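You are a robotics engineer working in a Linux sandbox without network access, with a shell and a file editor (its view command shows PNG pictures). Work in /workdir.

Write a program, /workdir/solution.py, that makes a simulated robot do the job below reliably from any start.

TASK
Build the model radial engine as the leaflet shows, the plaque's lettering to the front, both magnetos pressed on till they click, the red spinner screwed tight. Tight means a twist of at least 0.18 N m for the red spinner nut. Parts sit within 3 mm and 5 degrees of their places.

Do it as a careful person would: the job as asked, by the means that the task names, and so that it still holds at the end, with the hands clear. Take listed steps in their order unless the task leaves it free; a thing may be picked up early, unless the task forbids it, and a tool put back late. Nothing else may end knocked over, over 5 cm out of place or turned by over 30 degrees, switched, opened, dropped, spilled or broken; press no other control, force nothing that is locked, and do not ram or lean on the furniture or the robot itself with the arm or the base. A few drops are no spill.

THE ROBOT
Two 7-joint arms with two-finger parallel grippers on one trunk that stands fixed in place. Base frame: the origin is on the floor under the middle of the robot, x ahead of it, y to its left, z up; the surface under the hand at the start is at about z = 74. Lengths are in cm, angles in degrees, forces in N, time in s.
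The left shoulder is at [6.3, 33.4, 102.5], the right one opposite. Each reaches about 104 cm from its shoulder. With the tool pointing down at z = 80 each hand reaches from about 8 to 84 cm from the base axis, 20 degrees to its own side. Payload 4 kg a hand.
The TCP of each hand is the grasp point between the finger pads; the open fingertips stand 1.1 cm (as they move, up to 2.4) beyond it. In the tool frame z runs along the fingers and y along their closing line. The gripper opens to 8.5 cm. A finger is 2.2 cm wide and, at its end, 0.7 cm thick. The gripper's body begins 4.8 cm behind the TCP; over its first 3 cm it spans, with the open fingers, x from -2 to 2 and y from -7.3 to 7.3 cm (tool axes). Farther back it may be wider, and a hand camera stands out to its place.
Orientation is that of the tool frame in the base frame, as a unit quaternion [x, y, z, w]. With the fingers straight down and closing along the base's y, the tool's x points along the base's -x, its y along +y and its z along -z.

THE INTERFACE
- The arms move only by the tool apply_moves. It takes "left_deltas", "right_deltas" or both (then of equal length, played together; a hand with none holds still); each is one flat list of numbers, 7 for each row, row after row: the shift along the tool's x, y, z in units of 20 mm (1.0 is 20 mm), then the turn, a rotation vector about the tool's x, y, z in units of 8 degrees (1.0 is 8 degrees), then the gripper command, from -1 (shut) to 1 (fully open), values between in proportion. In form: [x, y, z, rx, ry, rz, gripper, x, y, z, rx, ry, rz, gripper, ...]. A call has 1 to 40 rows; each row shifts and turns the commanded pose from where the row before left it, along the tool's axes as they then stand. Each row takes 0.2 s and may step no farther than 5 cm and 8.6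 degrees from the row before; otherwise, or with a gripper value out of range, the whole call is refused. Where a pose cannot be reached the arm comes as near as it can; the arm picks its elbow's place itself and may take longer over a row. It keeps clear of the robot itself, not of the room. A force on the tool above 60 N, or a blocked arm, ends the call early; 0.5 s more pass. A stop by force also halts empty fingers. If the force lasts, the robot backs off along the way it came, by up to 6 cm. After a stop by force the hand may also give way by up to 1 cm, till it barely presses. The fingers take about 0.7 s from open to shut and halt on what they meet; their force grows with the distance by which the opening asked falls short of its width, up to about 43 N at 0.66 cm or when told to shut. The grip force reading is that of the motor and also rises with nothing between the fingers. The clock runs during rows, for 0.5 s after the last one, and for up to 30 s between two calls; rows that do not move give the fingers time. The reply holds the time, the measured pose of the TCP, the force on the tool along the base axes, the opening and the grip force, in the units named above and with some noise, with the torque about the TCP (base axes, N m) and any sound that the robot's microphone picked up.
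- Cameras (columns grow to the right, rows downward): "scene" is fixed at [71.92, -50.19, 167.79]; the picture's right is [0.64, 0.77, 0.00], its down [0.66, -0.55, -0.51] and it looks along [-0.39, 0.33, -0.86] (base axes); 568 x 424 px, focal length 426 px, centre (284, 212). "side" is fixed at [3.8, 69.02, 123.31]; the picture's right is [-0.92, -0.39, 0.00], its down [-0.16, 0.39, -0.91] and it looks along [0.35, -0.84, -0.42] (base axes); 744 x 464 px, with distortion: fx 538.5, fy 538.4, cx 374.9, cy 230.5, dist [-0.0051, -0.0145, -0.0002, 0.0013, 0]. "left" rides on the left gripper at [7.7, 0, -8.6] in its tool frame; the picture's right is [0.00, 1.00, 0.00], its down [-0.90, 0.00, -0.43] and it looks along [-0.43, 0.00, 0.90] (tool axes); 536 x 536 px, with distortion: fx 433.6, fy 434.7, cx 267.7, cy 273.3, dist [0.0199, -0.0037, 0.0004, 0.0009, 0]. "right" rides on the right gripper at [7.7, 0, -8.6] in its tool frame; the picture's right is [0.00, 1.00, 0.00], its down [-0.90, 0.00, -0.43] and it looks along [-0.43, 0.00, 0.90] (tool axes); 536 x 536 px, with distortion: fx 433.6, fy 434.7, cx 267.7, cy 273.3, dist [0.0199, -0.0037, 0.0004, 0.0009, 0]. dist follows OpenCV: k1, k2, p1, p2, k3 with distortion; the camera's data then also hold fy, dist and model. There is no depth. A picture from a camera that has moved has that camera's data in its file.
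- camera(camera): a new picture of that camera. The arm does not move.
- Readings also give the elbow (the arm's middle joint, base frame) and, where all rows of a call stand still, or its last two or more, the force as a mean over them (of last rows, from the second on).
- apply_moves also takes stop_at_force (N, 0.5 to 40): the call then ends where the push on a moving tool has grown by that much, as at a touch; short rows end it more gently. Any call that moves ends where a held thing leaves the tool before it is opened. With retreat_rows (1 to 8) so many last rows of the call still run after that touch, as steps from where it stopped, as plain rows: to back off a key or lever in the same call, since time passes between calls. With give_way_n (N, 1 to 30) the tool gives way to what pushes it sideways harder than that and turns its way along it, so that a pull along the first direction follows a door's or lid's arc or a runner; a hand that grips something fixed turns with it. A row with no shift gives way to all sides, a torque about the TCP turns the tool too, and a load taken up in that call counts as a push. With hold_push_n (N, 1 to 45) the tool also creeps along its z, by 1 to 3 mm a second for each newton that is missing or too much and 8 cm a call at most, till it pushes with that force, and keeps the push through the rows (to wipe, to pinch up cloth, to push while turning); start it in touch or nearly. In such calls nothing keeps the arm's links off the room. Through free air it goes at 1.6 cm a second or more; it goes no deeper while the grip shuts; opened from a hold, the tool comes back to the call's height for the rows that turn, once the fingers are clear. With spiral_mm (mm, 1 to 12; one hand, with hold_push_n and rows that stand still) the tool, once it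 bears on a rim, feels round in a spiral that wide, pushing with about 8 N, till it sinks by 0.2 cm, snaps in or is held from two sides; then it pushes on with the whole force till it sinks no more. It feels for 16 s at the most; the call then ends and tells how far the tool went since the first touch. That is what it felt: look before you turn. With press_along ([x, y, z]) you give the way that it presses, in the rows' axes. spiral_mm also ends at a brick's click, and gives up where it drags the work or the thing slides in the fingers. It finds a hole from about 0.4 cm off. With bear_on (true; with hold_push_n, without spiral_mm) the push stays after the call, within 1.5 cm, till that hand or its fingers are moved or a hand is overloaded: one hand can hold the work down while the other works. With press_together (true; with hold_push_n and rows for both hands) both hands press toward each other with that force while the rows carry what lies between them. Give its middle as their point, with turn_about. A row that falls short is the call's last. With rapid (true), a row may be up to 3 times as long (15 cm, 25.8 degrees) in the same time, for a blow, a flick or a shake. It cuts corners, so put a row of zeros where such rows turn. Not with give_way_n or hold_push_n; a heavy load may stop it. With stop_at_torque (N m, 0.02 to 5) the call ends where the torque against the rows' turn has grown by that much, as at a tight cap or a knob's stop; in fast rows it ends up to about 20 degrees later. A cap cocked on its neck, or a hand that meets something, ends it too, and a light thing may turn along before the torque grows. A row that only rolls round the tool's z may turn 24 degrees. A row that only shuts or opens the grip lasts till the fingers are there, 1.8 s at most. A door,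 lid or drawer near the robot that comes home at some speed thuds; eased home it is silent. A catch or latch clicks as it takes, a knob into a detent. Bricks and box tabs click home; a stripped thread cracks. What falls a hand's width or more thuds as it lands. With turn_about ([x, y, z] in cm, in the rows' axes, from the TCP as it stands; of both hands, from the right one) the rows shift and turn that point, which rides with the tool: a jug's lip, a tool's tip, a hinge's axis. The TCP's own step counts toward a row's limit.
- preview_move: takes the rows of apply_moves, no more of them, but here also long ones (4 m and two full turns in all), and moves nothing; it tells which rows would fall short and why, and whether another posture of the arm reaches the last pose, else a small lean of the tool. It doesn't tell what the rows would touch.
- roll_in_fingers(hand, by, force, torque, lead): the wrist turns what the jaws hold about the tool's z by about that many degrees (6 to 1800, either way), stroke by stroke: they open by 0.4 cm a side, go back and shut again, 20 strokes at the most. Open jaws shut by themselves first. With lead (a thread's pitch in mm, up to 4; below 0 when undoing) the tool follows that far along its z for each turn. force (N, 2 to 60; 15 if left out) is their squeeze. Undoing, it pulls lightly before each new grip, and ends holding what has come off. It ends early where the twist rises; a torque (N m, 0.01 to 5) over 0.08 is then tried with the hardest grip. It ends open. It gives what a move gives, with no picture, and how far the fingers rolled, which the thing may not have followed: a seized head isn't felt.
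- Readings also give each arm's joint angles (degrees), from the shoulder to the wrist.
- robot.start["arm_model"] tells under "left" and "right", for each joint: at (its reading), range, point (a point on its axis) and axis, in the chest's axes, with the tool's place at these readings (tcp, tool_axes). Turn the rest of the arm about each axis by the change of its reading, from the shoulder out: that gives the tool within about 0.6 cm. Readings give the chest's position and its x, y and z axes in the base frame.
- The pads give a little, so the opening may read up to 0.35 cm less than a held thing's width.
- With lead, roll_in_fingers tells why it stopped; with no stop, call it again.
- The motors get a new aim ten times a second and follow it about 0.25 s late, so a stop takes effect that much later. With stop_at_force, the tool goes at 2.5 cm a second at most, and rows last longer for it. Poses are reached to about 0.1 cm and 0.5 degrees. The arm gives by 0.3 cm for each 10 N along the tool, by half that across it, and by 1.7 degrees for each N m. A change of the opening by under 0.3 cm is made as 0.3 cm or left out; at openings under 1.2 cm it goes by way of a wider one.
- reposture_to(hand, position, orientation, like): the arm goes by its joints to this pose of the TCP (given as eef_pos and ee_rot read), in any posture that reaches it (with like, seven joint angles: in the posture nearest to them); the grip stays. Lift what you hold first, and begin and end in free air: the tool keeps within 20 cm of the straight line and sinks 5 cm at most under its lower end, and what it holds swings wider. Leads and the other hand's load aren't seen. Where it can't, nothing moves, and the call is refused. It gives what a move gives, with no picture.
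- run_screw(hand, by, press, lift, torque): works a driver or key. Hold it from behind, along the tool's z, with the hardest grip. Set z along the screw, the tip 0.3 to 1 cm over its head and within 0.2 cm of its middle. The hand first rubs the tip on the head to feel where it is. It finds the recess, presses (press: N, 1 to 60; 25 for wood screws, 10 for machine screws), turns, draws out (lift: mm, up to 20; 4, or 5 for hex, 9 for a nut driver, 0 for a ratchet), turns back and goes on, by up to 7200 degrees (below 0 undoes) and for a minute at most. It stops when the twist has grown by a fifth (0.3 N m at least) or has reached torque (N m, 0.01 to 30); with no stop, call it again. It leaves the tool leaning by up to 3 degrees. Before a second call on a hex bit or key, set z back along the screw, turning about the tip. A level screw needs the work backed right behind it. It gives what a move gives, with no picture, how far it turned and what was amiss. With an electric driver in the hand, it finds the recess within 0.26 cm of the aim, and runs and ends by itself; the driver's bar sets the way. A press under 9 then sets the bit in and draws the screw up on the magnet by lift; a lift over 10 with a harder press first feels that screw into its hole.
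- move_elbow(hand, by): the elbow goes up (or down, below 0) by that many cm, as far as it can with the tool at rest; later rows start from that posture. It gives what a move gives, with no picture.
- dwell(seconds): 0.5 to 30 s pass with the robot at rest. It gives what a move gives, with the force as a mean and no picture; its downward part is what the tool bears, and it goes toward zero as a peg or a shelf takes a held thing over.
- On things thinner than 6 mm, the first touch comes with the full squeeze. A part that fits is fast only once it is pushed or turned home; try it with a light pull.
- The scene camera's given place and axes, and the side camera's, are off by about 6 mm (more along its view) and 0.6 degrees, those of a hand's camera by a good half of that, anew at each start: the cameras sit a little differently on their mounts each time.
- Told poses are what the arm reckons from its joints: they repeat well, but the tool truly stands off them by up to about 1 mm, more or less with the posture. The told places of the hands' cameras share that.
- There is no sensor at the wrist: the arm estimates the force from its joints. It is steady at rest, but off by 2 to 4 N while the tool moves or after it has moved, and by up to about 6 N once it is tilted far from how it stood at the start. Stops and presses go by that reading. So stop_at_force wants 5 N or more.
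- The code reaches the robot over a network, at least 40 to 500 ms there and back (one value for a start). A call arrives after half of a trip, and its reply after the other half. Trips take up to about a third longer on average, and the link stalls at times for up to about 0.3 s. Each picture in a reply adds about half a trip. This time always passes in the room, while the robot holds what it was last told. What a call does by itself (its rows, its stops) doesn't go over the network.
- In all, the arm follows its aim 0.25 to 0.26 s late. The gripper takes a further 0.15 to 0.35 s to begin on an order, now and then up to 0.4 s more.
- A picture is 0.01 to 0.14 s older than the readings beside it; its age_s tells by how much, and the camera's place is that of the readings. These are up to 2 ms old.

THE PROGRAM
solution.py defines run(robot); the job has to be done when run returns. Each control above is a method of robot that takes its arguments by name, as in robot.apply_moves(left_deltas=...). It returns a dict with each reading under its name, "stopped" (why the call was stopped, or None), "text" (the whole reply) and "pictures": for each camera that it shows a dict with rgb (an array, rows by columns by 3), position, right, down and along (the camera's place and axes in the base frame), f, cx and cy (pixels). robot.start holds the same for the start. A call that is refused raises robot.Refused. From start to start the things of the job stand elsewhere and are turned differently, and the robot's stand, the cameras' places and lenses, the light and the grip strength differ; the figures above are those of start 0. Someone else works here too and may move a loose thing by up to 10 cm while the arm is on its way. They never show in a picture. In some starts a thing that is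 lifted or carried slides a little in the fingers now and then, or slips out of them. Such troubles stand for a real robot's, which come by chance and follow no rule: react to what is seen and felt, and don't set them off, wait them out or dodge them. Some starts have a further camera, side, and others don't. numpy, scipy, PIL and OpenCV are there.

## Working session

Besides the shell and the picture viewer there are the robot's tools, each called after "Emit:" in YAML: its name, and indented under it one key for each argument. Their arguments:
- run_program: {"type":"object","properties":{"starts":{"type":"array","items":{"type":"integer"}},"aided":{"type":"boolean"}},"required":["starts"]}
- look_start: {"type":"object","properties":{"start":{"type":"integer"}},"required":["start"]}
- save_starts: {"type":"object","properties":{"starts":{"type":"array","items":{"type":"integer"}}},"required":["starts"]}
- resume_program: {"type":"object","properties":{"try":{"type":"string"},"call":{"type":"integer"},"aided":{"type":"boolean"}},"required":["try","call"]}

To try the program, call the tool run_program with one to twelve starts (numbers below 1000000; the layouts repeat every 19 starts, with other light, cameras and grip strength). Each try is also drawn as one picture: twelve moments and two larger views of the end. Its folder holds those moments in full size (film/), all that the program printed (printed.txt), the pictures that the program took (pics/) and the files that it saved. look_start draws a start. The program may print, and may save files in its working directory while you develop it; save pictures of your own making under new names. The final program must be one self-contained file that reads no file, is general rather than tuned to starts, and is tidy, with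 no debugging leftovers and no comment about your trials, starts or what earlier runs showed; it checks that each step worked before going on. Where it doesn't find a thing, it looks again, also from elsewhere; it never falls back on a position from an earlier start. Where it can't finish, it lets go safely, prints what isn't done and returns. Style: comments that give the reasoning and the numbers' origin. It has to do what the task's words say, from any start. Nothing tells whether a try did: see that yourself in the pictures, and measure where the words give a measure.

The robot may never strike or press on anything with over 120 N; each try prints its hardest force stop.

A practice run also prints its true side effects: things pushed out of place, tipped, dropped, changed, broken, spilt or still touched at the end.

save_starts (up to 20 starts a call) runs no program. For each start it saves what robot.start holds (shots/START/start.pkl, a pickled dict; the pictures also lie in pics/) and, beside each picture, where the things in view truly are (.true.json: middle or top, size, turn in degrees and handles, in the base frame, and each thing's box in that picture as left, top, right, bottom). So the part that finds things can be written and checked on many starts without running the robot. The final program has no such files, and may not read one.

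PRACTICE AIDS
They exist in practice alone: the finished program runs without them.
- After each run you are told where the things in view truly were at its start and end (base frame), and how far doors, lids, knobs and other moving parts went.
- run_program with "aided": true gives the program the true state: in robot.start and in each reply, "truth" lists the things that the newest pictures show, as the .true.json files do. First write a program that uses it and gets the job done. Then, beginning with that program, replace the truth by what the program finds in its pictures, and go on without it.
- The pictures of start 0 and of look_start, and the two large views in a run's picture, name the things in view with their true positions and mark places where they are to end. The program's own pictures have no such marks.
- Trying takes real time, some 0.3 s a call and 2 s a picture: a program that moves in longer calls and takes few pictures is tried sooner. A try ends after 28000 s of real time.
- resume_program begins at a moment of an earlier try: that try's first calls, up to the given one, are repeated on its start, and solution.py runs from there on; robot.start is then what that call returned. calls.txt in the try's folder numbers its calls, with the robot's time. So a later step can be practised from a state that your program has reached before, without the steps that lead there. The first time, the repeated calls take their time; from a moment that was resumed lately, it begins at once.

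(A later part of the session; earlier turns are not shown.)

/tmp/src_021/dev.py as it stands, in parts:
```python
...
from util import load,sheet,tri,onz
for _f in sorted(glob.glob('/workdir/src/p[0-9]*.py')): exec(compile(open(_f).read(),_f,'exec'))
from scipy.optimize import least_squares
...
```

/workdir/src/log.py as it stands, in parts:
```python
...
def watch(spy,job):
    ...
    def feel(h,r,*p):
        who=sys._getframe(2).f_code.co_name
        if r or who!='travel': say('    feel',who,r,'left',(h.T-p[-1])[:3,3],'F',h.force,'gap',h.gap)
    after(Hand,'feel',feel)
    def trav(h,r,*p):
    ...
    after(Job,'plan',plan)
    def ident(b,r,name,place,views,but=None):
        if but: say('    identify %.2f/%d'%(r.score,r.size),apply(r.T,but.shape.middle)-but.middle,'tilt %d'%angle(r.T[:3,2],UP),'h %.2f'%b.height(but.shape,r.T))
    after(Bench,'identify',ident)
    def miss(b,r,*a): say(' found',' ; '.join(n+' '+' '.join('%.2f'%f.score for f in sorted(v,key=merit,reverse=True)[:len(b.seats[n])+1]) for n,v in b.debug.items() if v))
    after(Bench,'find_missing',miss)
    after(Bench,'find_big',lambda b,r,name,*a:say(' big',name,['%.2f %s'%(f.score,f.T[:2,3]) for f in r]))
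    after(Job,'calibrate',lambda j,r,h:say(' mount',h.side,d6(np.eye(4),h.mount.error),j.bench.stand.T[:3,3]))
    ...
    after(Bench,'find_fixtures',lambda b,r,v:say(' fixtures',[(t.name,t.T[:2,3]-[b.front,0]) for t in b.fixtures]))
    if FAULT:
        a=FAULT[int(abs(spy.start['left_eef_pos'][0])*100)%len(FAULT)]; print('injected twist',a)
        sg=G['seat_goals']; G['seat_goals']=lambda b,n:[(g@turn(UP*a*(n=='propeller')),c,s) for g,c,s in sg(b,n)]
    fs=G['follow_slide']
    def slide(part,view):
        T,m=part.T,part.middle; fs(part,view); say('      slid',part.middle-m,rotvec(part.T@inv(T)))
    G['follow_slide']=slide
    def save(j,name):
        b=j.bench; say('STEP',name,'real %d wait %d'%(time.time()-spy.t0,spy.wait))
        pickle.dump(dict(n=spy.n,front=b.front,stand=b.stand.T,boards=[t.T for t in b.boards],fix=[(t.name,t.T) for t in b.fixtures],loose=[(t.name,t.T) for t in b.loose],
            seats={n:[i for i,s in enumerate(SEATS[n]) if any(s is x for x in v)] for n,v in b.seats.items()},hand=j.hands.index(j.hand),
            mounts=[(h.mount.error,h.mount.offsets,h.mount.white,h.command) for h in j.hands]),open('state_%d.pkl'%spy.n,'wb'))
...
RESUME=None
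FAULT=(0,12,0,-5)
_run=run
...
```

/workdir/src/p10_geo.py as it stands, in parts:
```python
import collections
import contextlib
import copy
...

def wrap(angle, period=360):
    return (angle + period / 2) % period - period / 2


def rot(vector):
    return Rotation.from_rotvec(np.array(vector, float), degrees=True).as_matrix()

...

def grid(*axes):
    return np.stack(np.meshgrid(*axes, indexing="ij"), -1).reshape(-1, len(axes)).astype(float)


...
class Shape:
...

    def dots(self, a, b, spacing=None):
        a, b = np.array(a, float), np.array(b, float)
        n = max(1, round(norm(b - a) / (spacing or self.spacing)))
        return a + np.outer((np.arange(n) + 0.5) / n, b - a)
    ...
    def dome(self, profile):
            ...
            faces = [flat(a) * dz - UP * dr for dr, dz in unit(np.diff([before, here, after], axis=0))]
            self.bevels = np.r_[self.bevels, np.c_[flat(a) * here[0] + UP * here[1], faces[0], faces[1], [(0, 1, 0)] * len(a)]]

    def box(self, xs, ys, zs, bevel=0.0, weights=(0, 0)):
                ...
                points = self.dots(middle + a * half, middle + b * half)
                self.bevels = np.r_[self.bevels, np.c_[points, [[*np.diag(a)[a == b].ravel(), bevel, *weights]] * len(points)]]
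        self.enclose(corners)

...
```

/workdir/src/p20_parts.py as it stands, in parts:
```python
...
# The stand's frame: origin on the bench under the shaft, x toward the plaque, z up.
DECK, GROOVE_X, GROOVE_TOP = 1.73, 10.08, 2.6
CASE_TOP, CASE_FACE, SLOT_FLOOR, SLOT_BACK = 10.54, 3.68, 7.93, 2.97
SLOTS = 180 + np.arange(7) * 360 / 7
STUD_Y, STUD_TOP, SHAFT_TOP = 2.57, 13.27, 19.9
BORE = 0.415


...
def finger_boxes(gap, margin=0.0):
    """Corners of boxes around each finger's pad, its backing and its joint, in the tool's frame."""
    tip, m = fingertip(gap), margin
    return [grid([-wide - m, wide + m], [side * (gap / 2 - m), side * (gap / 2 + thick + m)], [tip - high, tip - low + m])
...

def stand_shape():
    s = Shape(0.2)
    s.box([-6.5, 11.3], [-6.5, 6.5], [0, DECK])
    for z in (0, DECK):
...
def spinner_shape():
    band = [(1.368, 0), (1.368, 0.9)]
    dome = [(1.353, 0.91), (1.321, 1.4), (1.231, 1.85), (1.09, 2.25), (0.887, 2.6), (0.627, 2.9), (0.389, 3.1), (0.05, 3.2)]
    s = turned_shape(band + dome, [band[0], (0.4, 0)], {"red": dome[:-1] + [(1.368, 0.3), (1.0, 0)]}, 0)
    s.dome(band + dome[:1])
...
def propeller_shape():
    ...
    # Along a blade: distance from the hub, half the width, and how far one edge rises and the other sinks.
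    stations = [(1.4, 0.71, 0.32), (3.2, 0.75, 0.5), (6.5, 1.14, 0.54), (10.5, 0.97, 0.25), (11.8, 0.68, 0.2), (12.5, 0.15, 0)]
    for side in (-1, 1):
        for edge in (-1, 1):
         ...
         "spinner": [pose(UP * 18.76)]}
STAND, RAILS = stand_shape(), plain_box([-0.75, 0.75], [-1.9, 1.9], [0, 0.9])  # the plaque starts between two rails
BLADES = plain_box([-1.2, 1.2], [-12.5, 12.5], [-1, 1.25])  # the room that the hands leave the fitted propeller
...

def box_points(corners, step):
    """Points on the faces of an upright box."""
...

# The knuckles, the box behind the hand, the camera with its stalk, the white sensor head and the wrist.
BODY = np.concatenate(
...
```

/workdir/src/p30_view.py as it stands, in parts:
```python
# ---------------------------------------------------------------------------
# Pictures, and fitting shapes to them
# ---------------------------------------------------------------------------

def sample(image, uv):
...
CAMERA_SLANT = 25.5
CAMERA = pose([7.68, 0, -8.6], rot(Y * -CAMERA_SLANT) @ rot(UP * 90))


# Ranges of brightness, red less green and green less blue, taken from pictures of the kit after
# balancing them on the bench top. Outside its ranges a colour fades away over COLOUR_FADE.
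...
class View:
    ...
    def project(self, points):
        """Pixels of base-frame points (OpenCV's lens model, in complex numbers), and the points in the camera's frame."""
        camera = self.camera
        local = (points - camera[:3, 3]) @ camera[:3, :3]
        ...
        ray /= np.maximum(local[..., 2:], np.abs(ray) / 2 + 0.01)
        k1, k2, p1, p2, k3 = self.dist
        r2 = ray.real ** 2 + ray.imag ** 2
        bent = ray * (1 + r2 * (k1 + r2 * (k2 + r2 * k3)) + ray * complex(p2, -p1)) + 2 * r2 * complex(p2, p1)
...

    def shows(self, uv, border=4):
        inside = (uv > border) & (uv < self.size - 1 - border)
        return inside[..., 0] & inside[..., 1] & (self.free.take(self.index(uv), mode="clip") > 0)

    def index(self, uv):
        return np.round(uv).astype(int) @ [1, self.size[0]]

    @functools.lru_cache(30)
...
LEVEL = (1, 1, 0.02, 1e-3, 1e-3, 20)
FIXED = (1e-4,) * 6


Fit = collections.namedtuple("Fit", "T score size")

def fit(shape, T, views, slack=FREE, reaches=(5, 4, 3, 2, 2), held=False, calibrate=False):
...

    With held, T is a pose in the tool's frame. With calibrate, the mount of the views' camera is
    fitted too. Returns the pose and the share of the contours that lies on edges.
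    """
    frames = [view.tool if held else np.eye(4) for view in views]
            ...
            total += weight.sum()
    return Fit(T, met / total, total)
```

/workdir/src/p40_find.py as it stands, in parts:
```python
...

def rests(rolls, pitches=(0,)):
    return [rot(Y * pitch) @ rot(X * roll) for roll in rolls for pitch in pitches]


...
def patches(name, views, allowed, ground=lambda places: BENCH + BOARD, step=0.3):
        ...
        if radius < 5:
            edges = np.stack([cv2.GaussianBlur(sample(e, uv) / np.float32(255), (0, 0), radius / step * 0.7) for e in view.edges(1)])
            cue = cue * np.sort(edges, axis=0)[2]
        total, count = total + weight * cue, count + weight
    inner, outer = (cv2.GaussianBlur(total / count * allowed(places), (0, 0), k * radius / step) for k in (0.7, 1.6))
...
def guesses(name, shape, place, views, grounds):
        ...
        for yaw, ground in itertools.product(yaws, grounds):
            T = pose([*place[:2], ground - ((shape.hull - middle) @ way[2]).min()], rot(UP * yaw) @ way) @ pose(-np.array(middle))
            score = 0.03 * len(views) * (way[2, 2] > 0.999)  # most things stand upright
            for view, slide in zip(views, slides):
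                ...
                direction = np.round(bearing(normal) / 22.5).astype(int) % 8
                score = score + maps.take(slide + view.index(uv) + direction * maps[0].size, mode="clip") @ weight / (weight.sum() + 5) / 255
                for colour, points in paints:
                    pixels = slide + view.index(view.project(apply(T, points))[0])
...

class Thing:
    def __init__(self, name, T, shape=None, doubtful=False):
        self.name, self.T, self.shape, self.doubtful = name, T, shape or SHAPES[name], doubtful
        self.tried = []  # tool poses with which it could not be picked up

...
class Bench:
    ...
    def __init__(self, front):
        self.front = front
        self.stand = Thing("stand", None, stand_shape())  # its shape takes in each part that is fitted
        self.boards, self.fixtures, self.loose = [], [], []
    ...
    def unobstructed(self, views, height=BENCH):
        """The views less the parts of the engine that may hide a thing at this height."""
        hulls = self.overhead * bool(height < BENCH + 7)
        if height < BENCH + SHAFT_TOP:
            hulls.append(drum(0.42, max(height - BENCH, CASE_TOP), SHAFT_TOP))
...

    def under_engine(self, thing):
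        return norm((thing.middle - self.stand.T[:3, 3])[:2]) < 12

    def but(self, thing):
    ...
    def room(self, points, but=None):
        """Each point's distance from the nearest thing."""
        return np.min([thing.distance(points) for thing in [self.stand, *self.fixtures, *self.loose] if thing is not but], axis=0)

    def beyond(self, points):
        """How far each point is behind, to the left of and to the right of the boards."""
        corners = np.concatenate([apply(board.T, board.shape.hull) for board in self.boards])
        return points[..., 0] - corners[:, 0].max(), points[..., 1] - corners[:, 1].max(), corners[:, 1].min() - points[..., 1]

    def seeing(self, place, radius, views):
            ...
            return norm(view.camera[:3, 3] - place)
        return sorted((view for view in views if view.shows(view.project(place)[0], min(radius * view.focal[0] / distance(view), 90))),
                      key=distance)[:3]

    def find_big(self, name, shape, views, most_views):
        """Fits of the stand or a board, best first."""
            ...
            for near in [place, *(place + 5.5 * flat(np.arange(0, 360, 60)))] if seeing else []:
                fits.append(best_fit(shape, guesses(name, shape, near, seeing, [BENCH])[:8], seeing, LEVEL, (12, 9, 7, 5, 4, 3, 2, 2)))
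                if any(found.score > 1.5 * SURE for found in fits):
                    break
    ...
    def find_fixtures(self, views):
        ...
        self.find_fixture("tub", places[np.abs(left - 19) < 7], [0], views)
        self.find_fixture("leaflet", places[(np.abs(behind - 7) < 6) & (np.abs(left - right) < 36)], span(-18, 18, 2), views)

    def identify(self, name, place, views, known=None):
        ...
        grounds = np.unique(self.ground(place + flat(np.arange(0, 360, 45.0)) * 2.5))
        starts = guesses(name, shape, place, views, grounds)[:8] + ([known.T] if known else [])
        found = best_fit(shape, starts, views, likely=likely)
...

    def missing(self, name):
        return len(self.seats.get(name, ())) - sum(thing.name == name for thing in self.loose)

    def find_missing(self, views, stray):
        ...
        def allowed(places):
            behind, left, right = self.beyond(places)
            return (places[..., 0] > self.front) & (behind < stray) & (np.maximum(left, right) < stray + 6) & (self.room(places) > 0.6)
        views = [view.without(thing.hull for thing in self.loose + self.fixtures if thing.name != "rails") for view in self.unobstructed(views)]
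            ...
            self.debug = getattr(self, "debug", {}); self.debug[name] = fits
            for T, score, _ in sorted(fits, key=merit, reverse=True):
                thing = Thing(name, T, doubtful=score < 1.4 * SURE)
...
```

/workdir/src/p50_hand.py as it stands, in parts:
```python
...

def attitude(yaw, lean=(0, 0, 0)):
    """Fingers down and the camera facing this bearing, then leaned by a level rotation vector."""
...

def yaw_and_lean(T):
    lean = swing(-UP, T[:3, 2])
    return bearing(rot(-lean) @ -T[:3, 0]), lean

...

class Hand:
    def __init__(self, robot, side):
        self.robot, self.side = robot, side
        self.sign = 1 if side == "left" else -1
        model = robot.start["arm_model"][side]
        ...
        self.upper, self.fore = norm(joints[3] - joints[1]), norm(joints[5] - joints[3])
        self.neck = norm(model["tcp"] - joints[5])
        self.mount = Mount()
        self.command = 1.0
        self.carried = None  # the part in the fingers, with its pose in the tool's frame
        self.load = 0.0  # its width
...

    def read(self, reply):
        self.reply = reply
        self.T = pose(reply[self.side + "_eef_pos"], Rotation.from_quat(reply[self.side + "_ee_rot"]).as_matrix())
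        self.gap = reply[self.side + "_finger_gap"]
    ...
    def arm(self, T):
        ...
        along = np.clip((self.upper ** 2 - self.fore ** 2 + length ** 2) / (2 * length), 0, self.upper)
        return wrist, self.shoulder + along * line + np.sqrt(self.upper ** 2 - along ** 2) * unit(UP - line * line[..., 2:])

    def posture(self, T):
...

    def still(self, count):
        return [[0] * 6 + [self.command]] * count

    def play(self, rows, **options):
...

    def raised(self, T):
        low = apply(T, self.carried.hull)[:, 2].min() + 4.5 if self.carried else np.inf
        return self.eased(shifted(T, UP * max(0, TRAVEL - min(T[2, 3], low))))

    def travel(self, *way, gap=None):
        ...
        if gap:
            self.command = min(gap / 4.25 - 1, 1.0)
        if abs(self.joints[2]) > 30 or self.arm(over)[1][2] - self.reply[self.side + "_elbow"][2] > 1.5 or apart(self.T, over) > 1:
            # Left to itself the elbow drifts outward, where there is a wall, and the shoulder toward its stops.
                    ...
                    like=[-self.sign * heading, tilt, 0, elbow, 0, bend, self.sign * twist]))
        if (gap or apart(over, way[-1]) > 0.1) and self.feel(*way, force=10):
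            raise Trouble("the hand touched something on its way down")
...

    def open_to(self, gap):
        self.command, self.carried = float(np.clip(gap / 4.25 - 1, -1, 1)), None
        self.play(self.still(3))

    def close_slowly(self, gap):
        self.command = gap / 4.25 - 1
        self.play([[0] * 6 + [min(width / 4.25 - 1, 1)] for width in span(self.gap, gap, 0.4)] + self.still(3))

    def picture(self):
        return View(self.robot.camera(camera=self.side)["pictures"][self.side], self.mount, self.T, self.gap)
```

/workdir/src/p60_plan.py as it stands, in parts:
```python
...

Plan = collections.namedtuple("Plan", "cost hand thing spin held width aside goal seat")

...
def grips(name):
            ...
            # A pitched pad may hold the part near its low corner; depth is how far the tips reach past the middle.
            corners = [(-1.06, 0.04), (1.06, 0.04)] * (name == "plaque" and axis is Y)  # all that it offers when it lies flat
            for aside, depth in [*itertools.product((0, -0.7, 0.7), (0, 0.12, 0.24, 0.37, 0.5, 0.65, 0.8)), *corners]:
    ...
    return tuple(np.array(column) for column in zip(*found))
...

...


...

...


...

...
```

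```bash
cd /workdir; cp -r src /tmp/src_pre_tidy; cat > /tmp/tidy1.py <<'EOF'
exec(open('/tmp/e.py').read())
# ---------------- p10
sub('p10','import collections\n','''"""Build the model radial engine, part by part in the leaflet's order.

Seeing. There is no depth, so every thing is a small model of edges and colours that is fitted to
the hand cameras' pictures. The cameras' mounts are told only to a few millimetres, whereas the
openings forgive 1.5 mm; so each camera is first calibrated on the engine's stand.

Gripping. A grip has to suit both the place where a part lies and its seat, within the arm's reach
and clear of all other things. Where there is none, the part is set down on a free spot, upright
if it can be, and gripped again, perhaps by the other hand.

Fitting. Stand and part are measured again just above the seat, and the part is lowered with a
light touch. Its height tells whether it went in, and a picture whether it stayed. The magnetos are
pressed until they are heard to click, and the spinner is turned until the wrist feels it tight.

Mending. A step that fails raises Trouble. The hand then puts down what it holds, looks for the
stand and the part, which may have been moved or dropped, and takes the step again.
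"""

import collections
''')
sub('p10','''def wrap(angle, period=360):
    return (angle + period / 2) % period - period / 2


def rot(vector):
''','''def wrap(degrees):
    """The same angle between -180 and 180."""
    return (degrees + 180) % 360 - 180


def rot(vector):
    """The matrix of a rotation vector."""
''')
sub('p10','''def grid(*axes):
''','''def grid(*axes):
    """All combinations of the axes' values, one to a row."""
''')
sub('p10','''    def dots(self, a, b, spacing=None):
''','''    def dots(self, a, b, spacing=None):
        """Evenly spaced samples between two points."""
''')
sub('p10','''            self.bevels = np.r_[self.bevels, np.c_[flat(a) * here[0] + UP * here[1], faces[0], faces[1], [(0, 1, 0)] * len(a)]]
''','''            rows = np.c_[flat(a) * here[0] + UP * here[1], faces[0], faces[1], [(0, 1, 0)] * len(a)]
            self.bevels = np.r_[self.bevels, rows]
''')
sub('p10','''                self.bevels = np.r_[self.bevels, np.c_[points, [[*np.diag(a)[a == b].ravel(), bevel, *weights]] * len(points)]]
''','''                faces = np.diag(a)[a == b].ravel()
                self.bevels = np.r_[self.bevels, np.c_[points, [[*faces, bevel, *weights]] * len(points)]]
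''')
# ---------------- p20
sub('p20','''DECK, GROOVE_X, GROOVE_TOP = 1.73, 10.08, 2.6
CASE_TOP, CASE_FACE, SLOT_FLOOR, SLOT_BACK = 10.54, 3.68, 7.93, 2.97
SLOTS = 180 + np.arange(7) * 360 / 7
STUD_Y, STUD_TOP, SHAFT_TOP = 2.57, 13.27, 19.9
BORE = 0.415
''','''DECK, GROOVE_X, GROOVE_TOP = 1.73, 10.08, 2.6  # the wooden base, and the plaque's groove on it
CASE_TOP, CASE_FACE, SLOT_BACK = 10.54, 3.68, 2.97  # the crankcase's height; how far out its faces and slots lie
SLOTS = 180 + np.arange(7) * 360 / 7  # bearings of the cylinders' slots
STUD_Y, STUD_TOP, SHAFT_TOP = 2.57, 13.27, 19.9  # the magnetos' studs, and the shaft
BORE = 0.415  # radius of the parts' holes for the 8 mm shaft
''')
between('p20','    tip, m = fingertip(gap), margin','def stand_shape','''    tip = fingertip(gap)
    pieces = (1.1, 0.7, 0, 3.8), (1.1, 1.35, 0.7, 4), (1.4, 3.1, 4, 5.5)  # half width, thickness, from, to
    return [grid([-wide - margin, wide + margin], [side * (gap / 2 - margin), side * (gap / 2 + thick + margin)],
                 [tip - high, tip - low + margin])
            for side in (-1, 1) for wide, thick, low, high in pieces]


''')
sub('p20','''def stand_shape():
''','''def stand_shape():
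    """The base with its groove, the seven-sided crankcase with its slots on a post, the shaft and the two studs."""
''')
sub('p20','''(1.09, 2.25), (0.887, 2.6), (0.627''','''(1.09, 2.25),
            (0.887, 2.6), (0.627''')
sub('p20','''(6.5, 1.14, 0.54), (10.5''','''(6.5, 1.14, 0.54),
                (10.5''')
between('p20','STAND, RAILS = ','def box_points','''STAND = stand_shape()
RAILS = plain_box([-0.75, 0.75], [-1.9, 1.9], [0, 0.9])  # the plaque is laid out upright between two rails
BLADES = plain_box([-1.2, 1.2], [-12.5, 12.5], [-1, 1.25])  # the room that the hands leave the fitted propeller
SHAPES = {"board": board_shape(), "tub": tub_shape(), "leaflet": leaflet_shape(),
          "plaque": plaque_shape(), "cylinder": cylinder_shape(), "cam gear": gear_shape(),
          "front cover": cover_shape(), "magneto": magneto_shape(), "nose case": nose_shape(),
          "thrust collar": washer_shape(1.0, 1.0, "brass"), "propeller": propeller_shape(),
          "hub plate": washer_shape(1.4, 0.8, "steel"), "spinner": spinner_shape()}


''')
between('p20','# The knuckles, the box','','''# The hand behind its fingers, in the tool's frame: these boxes, and rings round the wrist.
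BODY_BOXES = (([-2, 2], [-6.3, 6.3], [-9.5, -6]),  # knuckles
              ([-2, 2], [-5.3, 5.3], [-6, -4.75]),  # palm
              ([-5.4, -2.7], [-1.6, 1.6], [-12, -8.3]),  # box opposite the camera
              ([6.3, 9.5], [-1.4, 1.4], [-11.5, -8.4]),  # camera
              ([3.5, 6.5], [-0.5, 0.5], [-12, -10.4]),  # its stalk
              ([3.5, 7.8], [-4.5, 4.5], [-16.5, -14.2]))  # white sensor head
BODY = np.concatenate([box_points(grid(*box), 1.0) for box in BODY_BOXES]
                      + [3.9 * flat(np.arange(0, 360, 20.0)) - UP * z for z in (10.2, 12, 14, 17, 20, 24, 28)])


@functools.lru_cache(None)
def hand_points(shut, wide):
    """Points on the open fingers, on the tips of the shut ones, and last on the body."""
    fingers = [box_points(corners, 0.55) for corners in finger_boxes(wide)]
    tips = np.concatenate([box_points(corners, 0.4) for corners in finger_boxes(shut)])
    return np.concatenate([*fingers, tips[tips[:, 2] > fingertip(shut) - 0.8], BODY])
''')
# ---------------- p30
sub('p30','''# ---------------------------------------------------------------------------
# Pictures, and''','''

# ---------------------------------------------------------------------------
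# Pictures, and''')
sub('p30','''"""Pixels of base-frame points (OpenCV's lens model, in complex numbers), and the points in the camera's frame."""
''','''"""Pixels of base-frame points, and the points in the camera's frame."""
''')
sub('p30','''        k1, k2, p1, p2, k3 = self.dist
''','''        k1, k2, p1, p2, k3 = self.dist  # OpenCV's lens model, here in complex numbers
''')
sub('p30','''rot(UP * 90))


# Ranges''','''rot(UP * 90))

# Ranges''')
sub('p30','''FIXED = (1e-4,) * 6


Fit = collections.namedtuple("Fit", "T score size")''','''FIXED = (1e-4,) * 6

# A pose, the share of the contours that lies on edges there, and the weight of all contours in view.
Fit = collections.namedtuple("Fit", "T score size")''')
sub('p30','''    With held, T is a pose in the tool's frame. With calibrate, the mount of the views' camera is
    fitted too. Returns the pose and the share of the contours that lies on edges.
''','''    There is one round for each reach (px) within which edges are sought. With held, T is a pose
    in the tool's frame. With calibrate, the mount of the views' camera is fitted too.
''')
sub('p30','''    def shows(self, uv, border=4):
''','''    def shows(self, uv, border=4):
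        """Which pixels are inside the picture and not masked."""
''')
sub('p30','''    def index(self, uv):
''','''    def index(self, uv):
        """The pixels' places in the flattened picture."""
''')
between('p30','    return Fit(T, met / total, total)','','    return Fit(T, met / total, total)\n')
# ---------------- p40
sub('p40','''def rests(rolls, pitches=(0,)):
''','''def rests(rolls, pitches=(0,)):
    """Ways to lie, as turns from upright."""
''')
sub('p40','''            edges = np.stack([cv2.GaussianBlur(sample(e, uv) / np.float32(255), (0, 0), radius / step * 0.7) for e in view.edges(1)])
            cue = cue * np.sort(edges, axis=0)[2]
''','''            edges = [cv2.GaussianBlur(sample(worth, uv) / np.float32(255), (0, 0), radius / step * 0.7)
                     for worth in view.edges(1)]
            cue = cue * np.sort(edges, axis=0)[2]  # a small part has edges in most directions, a board's rim in few
''')
sub('p40','''            T = pose([*place[:2], ground - ((shape.hull - middle) @ way[2]).min()], rot(UP * yaw) @ way) @ pose(-np.array(middle))
''','''            height = ground - ((shape.hull - middle) @ way[2]).min()
            T = pose([*place[:2], height], rot(UP * yaw) @ way) @ pose(-np.array(middle))
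''')
sub('p40','''                score = score + maps.take(slide + view.index(uv) + direction * maps[0].size, mode="clip") @ weight / (weight.sum() + 5) / 255
''','''                worth = maps.take(slide + view.index(uv) + direction * maps[0].size, mode="clip")
                score = score + worth @ weight / (weight.sum() + 5) / 255
''')
sub('p40','''class Thing:
''','''class Thing:
    """A shape at a pose; doubtful if it was only just recognised."""

''')
sub('p40','''        self.front = front
''','''        self.front = front  # x of the bench's front edge
''')
sub('p40','''        hulls = self.overhead * bool(height < BENCH + 7)
''','''        hulls = list(self.overhead) if height < BENCH + 7 else []
''')
sub('p40','''    def under_engine(self, thing):
''','''    def under_engine(self, thing):
        """Whether it is within a finger's room of the cylinders, which reach 9 cm from the shaft."""
''')
sub('p40','''        return np.min([thing.distance(points) for thing in [self.stand, *self.fixtures, *self.loose] if thing is not but], axis=0)
''','''        things = [self.stand, *self.fixtures, *self.loose]
        return np.min([thing.distance(points) for thing in things if thing is not but], axis=0)
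''')
sub('p40','''        corners = np.concatenate([apply(board.T, board.shape.hull) for board in self.boards])
        return points[..., 0] - corners[:, 0].max(), points[..., 1] - corners[:, 1].max(), corners[:, 1].min() - points[..., 1]
''','''        corners = np.concatenate([board.hull for board in self.boards])
        low, high = corners.min(0), corners.max(0)
        return points[..., 0] - high[0], points[..., 1] - high[1], low[1] - points[..., 1]
''')
between('p40','        return sorted((view for view in views if view.shows','    def find_big','''
        def shows_it(view):
            return view.shows(view.project(place)[0], min(radius * view.focal[0] / distance(view), 90))
        return sorted(filter(shows_it, views), key=distance)[:3]

''')
sub('p40','''                fits.append(best_fit(shape, guesses(name, shape, near, seeing, [BENCH])[:8], seeing, LEVEL, (12, 9, 7, 5, 4, 3, 2, 2)))
''','''                poses = guesses(name, shape, near, seeing, [BENCH])[:8]
                fits.append(best_fit(shape, poses, seeing, LEVEL, (12, 9, 7, 5, 4, 3, 2, 2)))
''')
sub('p40','''        self.find_fixture("leaflet", places[(np.abs(behind - 7) < 6) & (np.abs(left - right) < 36)], span(-18, 18, 2), views)
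''','''        at_the_back = (np.abs(behind - 7) < 6) & (np.abs(left - right) < 36)
        self.find_fixture("leaflet", places[at_the_back], span(-18, 18, 2), views)
''')
between('p40','        starts = guesses(name, shape, place, views, grounds)','    def missing','''        poses = guesses(name, shape, place, views, grounds)[:8] + ([known.T] if known else [])
        found = best_fit(shape, poses, views, likely=likely)
        if found.score < 0.4 * SURE:
            return found
        # It may have settled on the wrong one of two edges that run side by side.
        ways, top = flat(np.arange(0, 360, 90)), pose(shape.middle + shape.half * UP)
        poses = [shifted(found.T, 0.25 * way) for way in ways]
        poses += [turned(found.T @ top, 11 * way) @ inv(top) for way in ways if known and name in ROUND]
        return best_fit(shape, [found.T, *poses], views, likely=likely)

''')
sub('p40','''    def missing(self, name):
''','''    def missing(self, name):
        """How many parts of this kind are still needed and not known."""
''')
between('p40','            return (places[..., 0] > self.front) & (behind < stray)','            for T, score, _ in sorted','''            near = (behind < stray) & (np.maximum(left, right) < stray + 6)
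            return near & (places[..., 0] > self.front) & (self.room(places) > 0.6)
        known = [thing.hull for thing in self.loose + self.fixtures if thing.name != "rails"]
        views = [view.without(known) for view in self.unobstructed(views)]
        for name in CLUES:
            missing, fits = self.missing(name), []
            for place in patches(name, views, allowed, self.ground)[:missing + 4] if missing > 0 else []:
                seeing = self.seeing(place, 2.5, views)
                if seeing:
                    fits.append(self.identify(name, place, seeing))
                good = sum(found.score > 1.5 * SURE for found in fits)
                if CLUES[name][0] != "steel" and good >= missing + (missing > 1):
                    break  # steel is too common a colour to stop at the first good match
''')
EOF
python3 /tmp/tidy1.py; grep -n "SLOT_FLOOR\|wrap(.*,.*)" src/p[0-9]*.py | head; grep -n finger_points src/p[0-9]*.py src/log.py src/dev.py /tmp/p2.py
```

```text
src/p50_hand.py:102:                spin, twist = spin + twist - wrap(twist), wrap(twist)
src/p60_plan.py:74:    hand = apply(tool, np.r_[finger_points(width, opening(width)), BODY])
src/p60_plan.py:95:    load = np.r_[apply(tool, np.r_[finger_points(width, opening(width)), BODY]), thing.hull, apply(thing.T, thing.shape.edges[:, :3])]
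src/p70_job.py:93:        hand, body = self.hand, np.r_[BODY, finger_points(8.5, 8.5)]
```

```bash
cd /workdir; diff -rq src /tmp/src_pre_tidy; grep -n '.\{121,\}' src/p[1-4]*.py | cut -c5-; head -20 src/p10_geo.py; ls /tmp/tidy*
```

```text
Files src/p10_geo.py and /tmp/src_pre_tidy/p10_geo.py differ
Files src/p20_parts.py and /tmp/src_pre_tidy/p20_parts.py differ
Files src/p30_view.py and /tmp/src_pre_tidy/p30_view.py differ
Files src/p40_find.py and /tmp/src_pre_tidy/p40_find.py differ
"""Build the model radial engine, part by part in the leaflet's order.

Seeing. There is no depth, so every thing is a small model of edges and colours that is fitted to
the hand cameras' pictures. The cameras' mounts are told only to a few millimetres, whereas the
openings forgive 1.5 mm; so each camera is first calibrated on the engine's stand.

Gripping. A grip has to suit both the place where a part lies and its seat, within the arm's reach
and clear of all other things. Where there is none, the part is set down on a free spot, upright
if it can be, and gripped again, perhaps by the other hand.

Fitting. Stand and part are measured again just above the seat, and the part is lowered with a
light touch. Its height tells whether it went in, and a picture whether it stayed. The magnetos are
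pressed until they are heard to click, and the spinner is turned until the wrist feels it tight.

Mending. A step that fails raises Trouble. The hand then puts down what it holds, looks for the
stand and the part, which may have been moved or dropped, and takes the step again.
"""

import collections
import contextlib
/tmp/tidy1.py
```

```bash
cd /workdir; cat > /tmp/tidy2.py <<'EOF'
exec(open('/tmp/e.py').read())
# ---------------- p50
sub('p50','''def yaw_and_lean(T):
''','''def yaw_and_lean(T):
    """The inverse of attitude."""
''')
sub('p50','''class Hand:
''','''class Hand:
    """One arm with its gripper and camera."""

''')
sub('p50','''        self.neck = norm(model["tcp"] - joints[5])
''','''        self.neck = norm(model["tcp"] - joints[5])  # from the wrist to the TCP
''')
sub('p50','''        self.command = 1.0
''','''        self.command = 1.0  # to the gripper
''')
sub('p50','''    def read(self, reply):
''','''    def read(self, reply):
        """Keep this arm's readings from a reply."""
''')
sub('p50','''        return wrist, self.shoulder + along * line + np.sqrt(self.upper ** 2 - along ** 2) * unit(UP - line * line[..., 2:])
''','''        across = np.sqrt(self.upper ** 2 - along ** 2) * unit(UP - line * line[..., 2:])
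        return wrist, self.shoulder + along * line + across
''')
sub('p50','''    def still(self, count):
''','''    def still(self, count):
        """Rows that give arm and fingers time."""
''')
sub('p50','''    def raised(self, T):
''','''    def raised(self, T):
        """The pose, lifted until hand and load clear everything on the bench."""
''')
between('p50','''            self.command = min(gap / 4.25 - 1, 1.0)
''','        if (gap or apart(over, way[-1])','''            self.command = grip_command(gap)
        sag = self.arm(over)[1][2] - self.reply[self.side + "_elbow"][2]
        if abs(self.joints[2]) > 30 or sag > 1.5 or apart(self.T, over) > 1:
            # Left to itself the elbow drifts outward, where there is a wall, and the shoulder toward its stops.
            heading, tilt, elbow, bend, _, twist = (float(a) for a in self.posture(over))
            with contextlib.suppress(self.robot.Refused):
                self.read(self.robot.reposture_to(
                    hand=self.side, position=over[:3, 3].tolist(),
                    orientation=Rotation.from_matrix(over[:3, :3]).as_quat().tolist(),
                    like=[-self.sign * heading, tilt, 0, elbow, 0, bend, self.sign * twist]))
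''')
between('p50','    def open_to(self, gap):','    def picture','''    def open_to(self, gap):
        self.command, self.carried = grip_command(gap), None
        self.play(self.still(3))

    def close_slowly(self, gap):
        self.command = grip_command(gap)
        self.play([[0] * 6 + [grip_command(width)] for width in span(self.gap, gap, 0.4)] + self.still(3))

''')
sub('p50','''def attitude(yaw''','''def grip_command(gap):
    """From -1 (shut) to 1 (8.5 cm)."""
    return float(np.clip(gap / 4.25 - 1, -1, 1))


def attitude(yaw''')
# ---------------- p60
sub('p60','''Plan = collections''','''# spin: which of its like turns the thing is taken to have; held: its pose in the tool's frame; aside: the step
# that takes it out from under the engine; seat: in the stand's frame, or None where it is only set down.
Plan = collections''')
sub('p60','''            corners = [(-1.06, 0.04), (1.06, 0.04)] * (name == "plaque" and axis is Y)  # all that it offers when it lies flat
            for aside, depth in [*itertools.product((0, -0.7, 0.7), (0, 0.12, 0.24, 0.37, 0.5, 0.65, 0.8)), *corners]:
                held = inv(pitched @ pose([aside, 0, depth - fingertip(width)]))
                if SHAPES[name].distance_at(held, pads).min() > -0.02:  # on the edge of a wider place a pad has one point of contact
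''','''            holds = list(itertools.product((0, -0.7, 0.7), (0, 0.12, 0.24, 0.37, 0.5, 0.65, 0.8)))
            if name == "plaque" and axis is Y:  # the very corners are all that it offers when it lies flat
                holds += [(-1.06, 0.04), (1.06, 0.04)]
            for aside, depth in holds:
                held = inv(pitched @ pose([aside, 0, depth - fingertip(width)]))
                # On the edge of a wider place a pad would have only one point of contact.
                if SHAPES[name].distance_at(held, pads).min() > -0.02:
''')
sub('p60','''    cost[possible] = hand.strain(tools[possible]) + ((lean / 55) ** 4 + 3 * tools[..., 2, 1] ** 2 + 0.08 * across)[possible]
''','''    awkward = (lean / 55) ** 4 + 3 * tools[..., 2, 1] ** 2 + 0.08 * across
    cost[possible] = hand.strain(tools[possible]) + awkward[possible]
''')
sub('p60','''    hand = apply(tool, np.r_[finger_points(width, opening(width)), BODY])
''','''    hand = apply(tool, hand_points(width, opening(width)))
''')
sub('p60','''    load = np.r_[apply(tool, np.r_[finger_points(width, opening(width)), BODY]), thing.hull, apply(thing.T, thing.shape.edges[:, :3])]
''','''    load = np.r_[apply(tool, hand_points(width, opening(width))), thing.hull, apply(thing.T, thing.shape.edges[:, :3])]
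''')
sub('p60','''    heights = (1.4, 3, 5)[int(thing.middle[0] > bench.front + 6):]  # over a board's edge, a flat part, any part
''','''    if norm(inward) <= 4:
        return None
    heights = (1.4, 3, 5) if thing.middle[0] <= bench.front + 6 else (3, 5)  # over a board, a flat part, any part
''')
sub('p60','''(1, 0.7, 0.4) * bool(norm(inward) > 4), heights''','''(1, 0.7, 0.4), heights''')
sub('p60','''[1:]] + [UP * z + shift for z in span(height, 20, 2)]
''','''[1:]]
        way += [UP * z + shift for z in span(height, 20, 2)]
''')
between('p60','''        g = totals.argmin()
''','def cheapest','''        g = totals.argmin()
        choice = [(end, g, tables[end][g].argmin()) for end in (0, 1)]  # taking it, and leaving it
        unchecked = [key for key in choice if key not in checked]
        if not unchecked:
            spin, (goal, _, seat) = turns[choice[0][2]], goals[choice[1][2]]
            return Plan(totals[g], hand, thing, spin, helds[g], widths[g], checked[choice[0]], goal, seat)
        end, _, k = unchecked[0]
        tool, asides = places[end][k] @ inv(helds[g]), (0,) if end else (0, 4, 8)
        cost, checked[end, g, k] = crowding(bench, tool, widths[g], thing, helds[g], asides)
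        tables[end][g, k] += cost
        totals[g] = tables[0][g].min() + tables[1][g].min()
    return None


''')
sub('p60','''    return cheapest(plan_move(bench, hand, thing, seat_goals(bench, thing.name), thing.name == "spinner") for hand in hands)
''','''    goals = seat_goals(bench, thing.name)
    return cheapest(plan_move(bench, hand, thing, goals, straight=thing.name == "spinner") for hand in hands)
''')
sub('p60','''    cost = 0.4 * np.maximum(4 - room, 0)''','''    # From 36 to 58 cm off its shoulder, a hand can take a part from any side.
    cost = 0.4 * np.maximum(4 - room, 0)''')
sub('p60','''    cost[(np.ptp(bench.ground(rim), axis=1) > 0) | (room < 0.5) | (bench.room(places + UP * 0.6, thing) < radius * 0.7)] = np.inf
''','''    uneven = np.ptp(bench.ground(rim), axis=1) > 0
    cost[uneven | (room < 0.5) | (bench.room(places + UP * 0.6, thing) < radius * 0.7)] = np.inf
''')
sub('p60','''def spot_goals(bench, thing, spots, ways):
''','''def spot_goals(bench, thing, spots, ways):
    """The goals at which the thing rests on one of the spots in one of these ways."""
''')
sub('p60','''    stages = [(0,), (-14, 14), (-28, 28)][:1 + 2 * bool(thing.tilt > 45)] + [(-90, 90)] * bool(thing.tilt > 45)
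''','''    stages = [(0,), (-14, 14), (-28, 28), (-90, 90)] if thing.tilt > 45 else [(0,)]
''')
# ---------------- p70
sub('p70','''on the spinner


PLAIN =''','''on the spinner
FASTENED = ("magneto", "spinner")  # the other parts go home by their weight
PLAIN =''')
between('p70','''    if name == "cylinder":
        return np.array([(0, 0, 0)] * 2''','def levelled','''    twice_as_seen = np.zeros((2, 3))
    if name == "cylinder":
        return np.r_[twice_as_seen, np.outer((0.15, -0.15, 0.3, -0.3), X), np.outer((0.25, -0.25), Y)]
    step = 0.1 if name == "plaque" else 0.14
    return np.r_[twice_as_seen, step * flat([0, 180, 60, 240, 120, 300]), 2 * step * flat(np.arange(0, 360, 36))]


''')
between('p70','''    facing, view = max(((unit(view''','    grey = sample','''
    def facing(view):
        return unit(view.camera[:3, 3] - T[:3, 3]) @ T[:3, 0] * side
    view = max(views, key=facing)
    if facing(view) < 0.2:
        return None
''')
sub('p70','''0.2, 0.1, 0.5), 1), best(swung''','''0.2, 0.1, 0.5), 1),
                best(swung''')
sub('p70','''    def use(self, hand):
''','''    def use(self, hand):
        """Let this hand work, with the other one out of its way."""
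''')
sub('p70','''self.hand, np.r_[BODY, finger_points(8.5, 8.5)]
''','''self.hand, hand_points(8.5, 8.5)
''')
sub('p70','''        twists += np.clip(hand.sign * hand.joints[6] - twists.mean(), -145, 145 - twists[-1])
''','''        twists += np.clip(hand.sign * hand.joints[6] - twists.mean(), -145, 145 - twists[-1])  # of the last joint
''')
between('p70','''        while min(thing.distance(apply(tool(twist), body)''','            distance += 2.5','''
        def room(twist):
            things = [self.bench.stand, *self.bench.fixtures]
            return min(thing.distance(apply(tool(twist), body) + UP * up).min() for thing in things for up in (0, 4, 8))
        while min(map(room, span(twists[0], twists[-1], 15))) < 1.5:
''')
sub('p70','''        stand = self.bench.stand
        for attempt in range(4):
            views, top''','''        stand = self.bench.stand
        looks = (30, 30, 25, 4), (130, 15, 24, -4), (215, 0, 23, 4), (300, 25, 25, -4)
        for attempt in range(4):
            views, top''')
sub('p70','''in ((30, 30, 25, 4), (130, 15, 24, -4), (215, 0, 23, 4), (300, 25, 25, -4)):''','''in looks:''')
sub('p70','''            axis = thing.T[:3, 2]
            righted = [shifted(turned(thing.T, swing(axis, UP)), (axis - UP) * k * thing.shape.half[2]) for k in range(3)]
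''','''            # A slight tilt is more often a flaw of the fit than real: try it upright about its foot, middle and top.
            axis, half = thing.T[:3, 2], thing.shape.half[2]
            righted = [shifted(turned(thing.T, swing(axis, UP)), (axis - UP) * k * half) for k in range(3)]
''')
sub('p70','''"""How far the fitted propeller has turned: a glance at this picture, and if that leaves a doubt a proper look."""''',
 '''"""How far the fitted propeller has turned: from this picture or, if that leaves a doubt, a proper look."""''')
sub('p70','''            found = best_fit(SHAPES["propeller"], [turned(home, UP * a) for a in angles], views, (0.02, 0.02, 0.02, 0.01, 0.01, 10))
''','''            poses = [turned(home, UP * a) for a in angles]
            found = best_fit(SHAPES["propeller"], poses, views, (0.02, 0.02, 0.02, 0.01, 0.01, 10))
''')
sub('p70','''    def pick(self, plan, views):
''','''    def pick(self, plan, views):
        """Grip the plan's thing, which these views show, see that the grip has its width, and lift it."""
''')
sub('p70','''    def set_down(self, goal):
''','''    def set_down(self, goal):
        """Lower the carried part until it touches the ground at this pose, and leave it there."""
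''')
sub('p70','''Returns the part's goal in the stand's frame, and the picture.''','''Returns its goal in the stand's frame, and the picture.''')
sub('p70','''                raise Trouble("it binds in its slot")  # whereas a part that binds on the shaft slides home once it is let go
''','''                raise Trouble("it binds in its slot")  # whereas on the shaft, a part slides home once it is let go
''')
sub('p70','''        def came_to_rest():
''','''        def came_to_rest():
            """Down the rest of the way; tells whether something bears the part."""
''')
sub('p70','''            # The fingertips follow the thread by up to 0.36 cm in one go; on the hub plate they would drag the propeller.
''','''            # The fingertips sink by up to 0.36 cm in one go; on the hub plate they would drag the propeller round.
''')
sub('p70','''            guesses = [shifted(home, UP * z) for z in (above, max(above - 0.29 * way, 0))]
            above = (best_fit(shape, guesses,''','''            poses = [shifted(home, UP * z) for z in (above, max(above - 0.29 * way, 0))]  # 840 degrees make 0.29 cm
            above = (best_fit(shape, poses,''')
sub('p70','by=240 + 600 * way','by=840 if way > 0 else -360')
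between('p70','    def fit_on(self):','    def step(self, name):','''    def fit_on(self):
        """Put the carried part on its seat, fasten it if it needs that, and see that it is there."""
        hand, name = self.hand, self.hand.carried.name
        hand.heard = ""
        try:
            goal = self.insert()
        except Lost as lost:
            if norm((lost.place - self.doing.goal[:3, 3])[:2]) > 6:
                raise
            print("%s: %s over its seat" % (name, lost))
            self.recover()
            self.check_seated(name, inv(self.bench.stand.T) @ self.doing.goal, felt=False)
        else:
            if name == "magneto":
                self.press_home()
            if name == "spinner":
                self.screw(goal)
            else:
                self.let_go()
                self.check_seated(name, goal, felt=True)
        self.bench.fill(name, self.doing.seat)

    def check_seated(self, name, seat, felt):
        """If it was felt to go home, a glance from where the hand is; in doubt, a proper look from three sides."""
        bench = self.bench
        part = Thing(name, bench.stand.T @ seat)
        top = part.hull[:, 2].max()
        if felt and name != "plaque":  # which one picture cannot tell from its groove
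            views = bench.unobstructed([self.picture()], top)
            found = best_fit(part.shape, [part.T], views, (0.3, 0.3, 1e-3, 0.5, 0.5, 5))
            if found.score > SURE and apart(found.T, part.T) < 0.13 and in_place(name, found.T, part.T):
                return
        views = self.look_at(part.middle, 20, 3)
        self.measure_stand(views)
        home, views = bench.stand.T @ seat, bench.unobstructed(views, top)
        at_home = best_fit(part.shape, [home], views, (0.05, 0.05, 0.05, 0.3, 0.3, 0.3), (3, 2, 2)).score
        poses = [shifted(home, UP * z) for z in span(0, 3, 0.4)] + [turned(home, UP * a) for a in (-12, -6, 6, 12)]
        found = best_fit(part.shape, poses, views, (0.5, 0.5, 1, 5, 5, 20))
        # Its seat is the likeliest place, so it takes a clearly better fit elsewhere to undo the step.
        astray = found.score > 1.4 * at_home and not in_place(name, found.T, home)
        if found.score > SURE and (astray or name in FASTENED and not felt):
            bench.loose.append(Thing(name, found.T))
            raise Trouble("it is not down on its seat")
        if max(at_home, found.score * in_place(name, found.T, home)) < (0.55 if felt else 1.1) * SURE:
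            raise Lost("it has fallen off", part.middle)

''')
sub('p70','''        things = sorted((thing for thing in bench.loose[::-1] if thing.name == name), key=lambda thing: thing.tilt // 40)
        if not things:
            return self.hunt(name)
''','''        things = [thing for thing in reversed(bench.loose) if thing.name == name]
        things.sort(key=lambda thing: thing.tilt // 40)  # upright ones first, and of those the one seen last
        if not things:
            self.hunt(name)
            return
''')
sub('p70','''            self.set_down(plan.goal) if plan.seat is None else self.fit_on()
''','''            if plan.seat is None:
                self.set_down(plan.goal)
            else:
                self.fit_on()
''')
sub('p70','''            plan = redirect(bench, self.doing._replace(held=hand.carried.T), goals) or redirect(bench, self.doing, goals)
''','''            as_it_is = self.doing._replace(held=hand.carried.T)
            plan = redirect(bench, as_it_is, goals) or redirect(bench, self.doing, goals)
''')
sub('p70','''        print("Stopped: %s. Not fitted: %s." % (trouble, ", ".join("%d %s" % (len(seats[n]), n) for n in seats if seats[n])))
''','''        left_over = ", ".join("%d %s" % (len(empty), name) for name, empty in seats.items() if empty)
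        print("Stopped: %s. Not fitted: %s." % (trouble, left_over))
''')
EOF
python3 /tmp/tidy2.py; grep -n '.\{121,\}' src/p[0-9]*.py | cut -c5-; cat src/p[0-9]*.py > /tmp/all.py; python3 -c "import sys; sys.path.insert(0,'/tmp'); import all"; cat /tmp/p2.py | head -60
```

```text
exec(open('/workdir/src/dev.py').read())
class R: start=pickle.load(open('/workdir/shots/0/start.pkl','rb'))
R.start.setdefault('text','')
hands=[Hand(R,'left'),Hand(R,'right')]
def wi(p,a):
    w=way_in(b,p.thing,a,p.width); e=p.thing.middle[0]-b.front
    return '' if e>10 else ' e%d:'%e+('h%.0f+%d'%(w[0][2],w[1][0]) if w else 'NONE')
def desc(p):
    a=p.thing.T@p.spin@inv(p.held); b=p.goal@inv(p.held)
    return '%s c%.1f w%.1f d%.1f %d>%d%s'%(p.hand.side[0],p.cost,p.width,fingertip(p.width)-apply(p.held,[q[0] for q in PINCHES[p.thing.name] if q[2]==p.width][0])[2],np.sign(a[2,0])*angle(a[:3,2],-UP),np.sign(b[2,0])*angle(b[:3,2],-UP),(' aside' if norm(p.aside)>0 else '')+wi(p,a))
def simulate(b):
    o=[]
    for name in SEATS:
        while b.seats[name]:
            things=sorted([t for t in b.loose if t.name==name],key=lambda t:t.tilt); t0=time.time()
            if not things: o.append('NO '+name); break
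            for k in range(4):
                p=next(filter(None,(plan_fitting(b,hands,t) for t in things)),None)
                if p: break
                q=next(filter(None,(plan_setting_down(b,hands,t) for t in things)),None)
                if not q: break
                o.append('[relay %d>%d %s]'%(q.thing.tilt,angle(q.goal[:3,2],UP),desc(q))); q.thing.T=q.goal; things=[q.thing]
                if q.thing.tilt<45: T=turned(q.goal,swing(q.goal[:3,2],UP)); q.thing.T=shifted(T,-UP*b.height(q.thing.shape,T))
            if not p: o.append('FAIL '+name); b.seats[name].pop(); continue
            o.append('%s %s%s'%(name[:3],desc(p),' SLOW%d'%(time.time()-t0) if time.time()-t0>12 else '')); b.loose.remove(p.thing); b.fill(name,p.seat)
    return '; '.join(o)
if __name__=='__main__':
  for i in sys.argv[1:]:
    L,job=loadstate('/workdir/runs/'+i); b=job.bench
    print(i,simulate(b),flush=True)
```

```bash
cd /workdir; head -12 src/dev.py | cut -c1-220; export OMP_NUM_THREADS=1
sed -e "s#/workdir/src/p#/tmp/src_pre_tidy/p#" src/dev.py > /tmp/dev_old.py; sed -e "s#/workdir/src/dev.py#/tmp/dev_old.py#" /tmp/p2.py > /tmp/p2_old.py
(timeout 500 python3 /tmp/p2.py 021_start93 021_start102 > /tmp/new.txt 2>&1 &  timeout 500 python3 /tmp/p2_old.py 021_start93 021_start102 > /tmp/old.txt 2>&1; wait); cmp /tmp/new.txt /tmp/old.txt && echo same; cut -c1-400 /tmp/new.txt; diff /tmp/dev_old.py src/dev.py | cut -c1-150
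```

```text
import glob,json,sys,time,pickle,os
sys.path.insert(0,'/workdir/src')
from util import load,sheet,tri,onz
for _f in sorted(glob.glob('/workdir/src/p[0-9]*.py')): exec(compile(open(_f).read(),_f,'exec'))
from scipy.optimize import least_squares
np.set_printoptions(precision=3,suppress=True,linewidth=170)
def draw(view,shape,T,zoom=4,half=None,dots=True):
    rows=shape.contours(apply(inv(T),view.camera[:3,3])); _,uv,_,n,w=view.trace(rows,T)
    c=(uv.min(0)+uv.max(0))/2; h=half or int(np.ptp(uv,axis=0).max()/2+12)
    if zoom>20: zoom=zoom/(2*h)
    M=np.array([[zoom,0,(h-c[0])*zoom],[0,zoom,(h-c[1])*zoom]],float); S=int(round(2*h*zoom))
    im=cv2.warpAffine(view.rgb,M,(S,S),flags=cv2.INTER_CUBIC)
same
021_start93 pla l c0.9 w5.6 d0.8 5>5; cyl l c1.6 w2.3 d0.8 11>11; cyl l c1.6 w2.3 d0.8 12>11; cyl l c2.3 w2.3 d0.5 12>11 e9:h3+9; cyl l c2.0 w2.3 d0.8 12>12 e7:h3+12; cyl l c2.0 w2.3 d0.8 12>11 e9:h3+8; cyl l c2.0 w2.3 d0.8 12>12; [relay 88>13 l c3.7 w6.0 d0.6 -16>58 e7:h5+11]; cyl l c2.5 w2.3 d0.8 11>12 e9:h3+9; cam r c2.5 w3.8 d0.1 29>29; fro r c1.6 w7.2 d0.5 30>29; mag r c1.2 w1.8 d0.5 -12>-12;
021_start102 pla l c1.4 w5.6 d0.8 -1>0; cyl l c1.6 w2.3 d0.8 12>11; cyl l c1.7 w2.3 d0.8 11>11; cyl r c1.7 w2.3 d0.8 11>12; cyl l c1.8 w2.3 d0.8 11>12; cyl l c2.4 w2.3 d0.8 12>12; [relay 0>0 l c1.5 w6.0 d0.8 17>18]; cyl r c2.1 w2.3 d0.8 12>12 e9:h3+10; [relay 97>0 l c3.2 w6.0 d0.5 -49>47 e5:h1+14]; cyl r c2.4 w2.3 d0.8 12>11 e9:h3+10; cam r c2.4 w3.8 d0.1 28>30; fro r c1.4 w7.2 d0.5 30>29; mag r c
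4c4
< for _f in sorted(glob.glob('/tmp/src_pre_tidy/p[0-9]*.py')): exec(compile(open(_f).read(),_f,'exec'))
---
> for _f in sorted(glob.glob('/workdir/src/p[0-9]*.py')): exec(compile(open(_f).read(),_f,'exec'))
79c79
<     p='/tmp/src_pre_tidy/p20_parts.py'; s=open(p).read()
---
>     p='/workdir/src/p20_parts.py'; s=open(p).read()
```

```bash
cd /workdir; cat > /tmp/x.py <<'EOF'
exec(open('/tmp/e.py').read())
between('log.py',"    def miss(b,r,*a):","    after(Bench,'find_missing'","""    def miss(b,r,*a):
        say(' found',' ; '.join(n+' '+' '.join('%.2f'%f.score for f in sorted(v,key=merit,reverse=True)[:len(b.seats[n])+1]) for n,v in seen.items() if v)); seen.clear()
""")
sub('log.py',"""    def ident(b,r,name,place,views,but=None):
""","""    seen=collections.defaultdict(list)
    def ident(b,r,name,place,views,but=None):
        if not but: seen[name].append(r)
""")
between('log.py',"    if FAULT:","    fs=G['follow_slide']","""    if FAULT:
        drop=list(FAULT[int(abs(spy.start['left_eef_pos'][0])*100)%len(FAULT)]); print('injected releases',drop)
        ff=Hand.feel
        def feel2(h,*p,**k):
            r=ff(h,*p,**k)
            if k.get('force')==TOUCH-1 and h.carried and h.carried.name in drop and not (h.carried.name=='spinner' and not spy.__dict__.get('sp')):
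                drop.remove(h.carried.name); h.open_to(opening(h.gap)); raise Lost('INJECTED release',h.T[:3,3])
            if k.get('force')==TOUCH-1 and h.carried and h.carried.name=='spinner': spy.sp=1
            return r
        Hand.feel=feel2
""")
sub('log.py',"""        who=sys._getframe(2).f_code.co_name
        if r or""","""        who=sys._getframe(2).f_code.co_name
        if who=='feel2': who=sys._getframe(3).f_code.co_name
        if r or""")
sub('log.py',"FAULT=(0,12,0,-5)","FAULT=(('plaque','cam gear','magneto','hub plate'),('cylinder','front cover','thrust collar','spinner'),('nose case','propeller','cylinder'))")
EOF
python3 /tmp/x.py; ./build.sh src/log.py; python3 -c "import solution"
```

```text
(no output)
```

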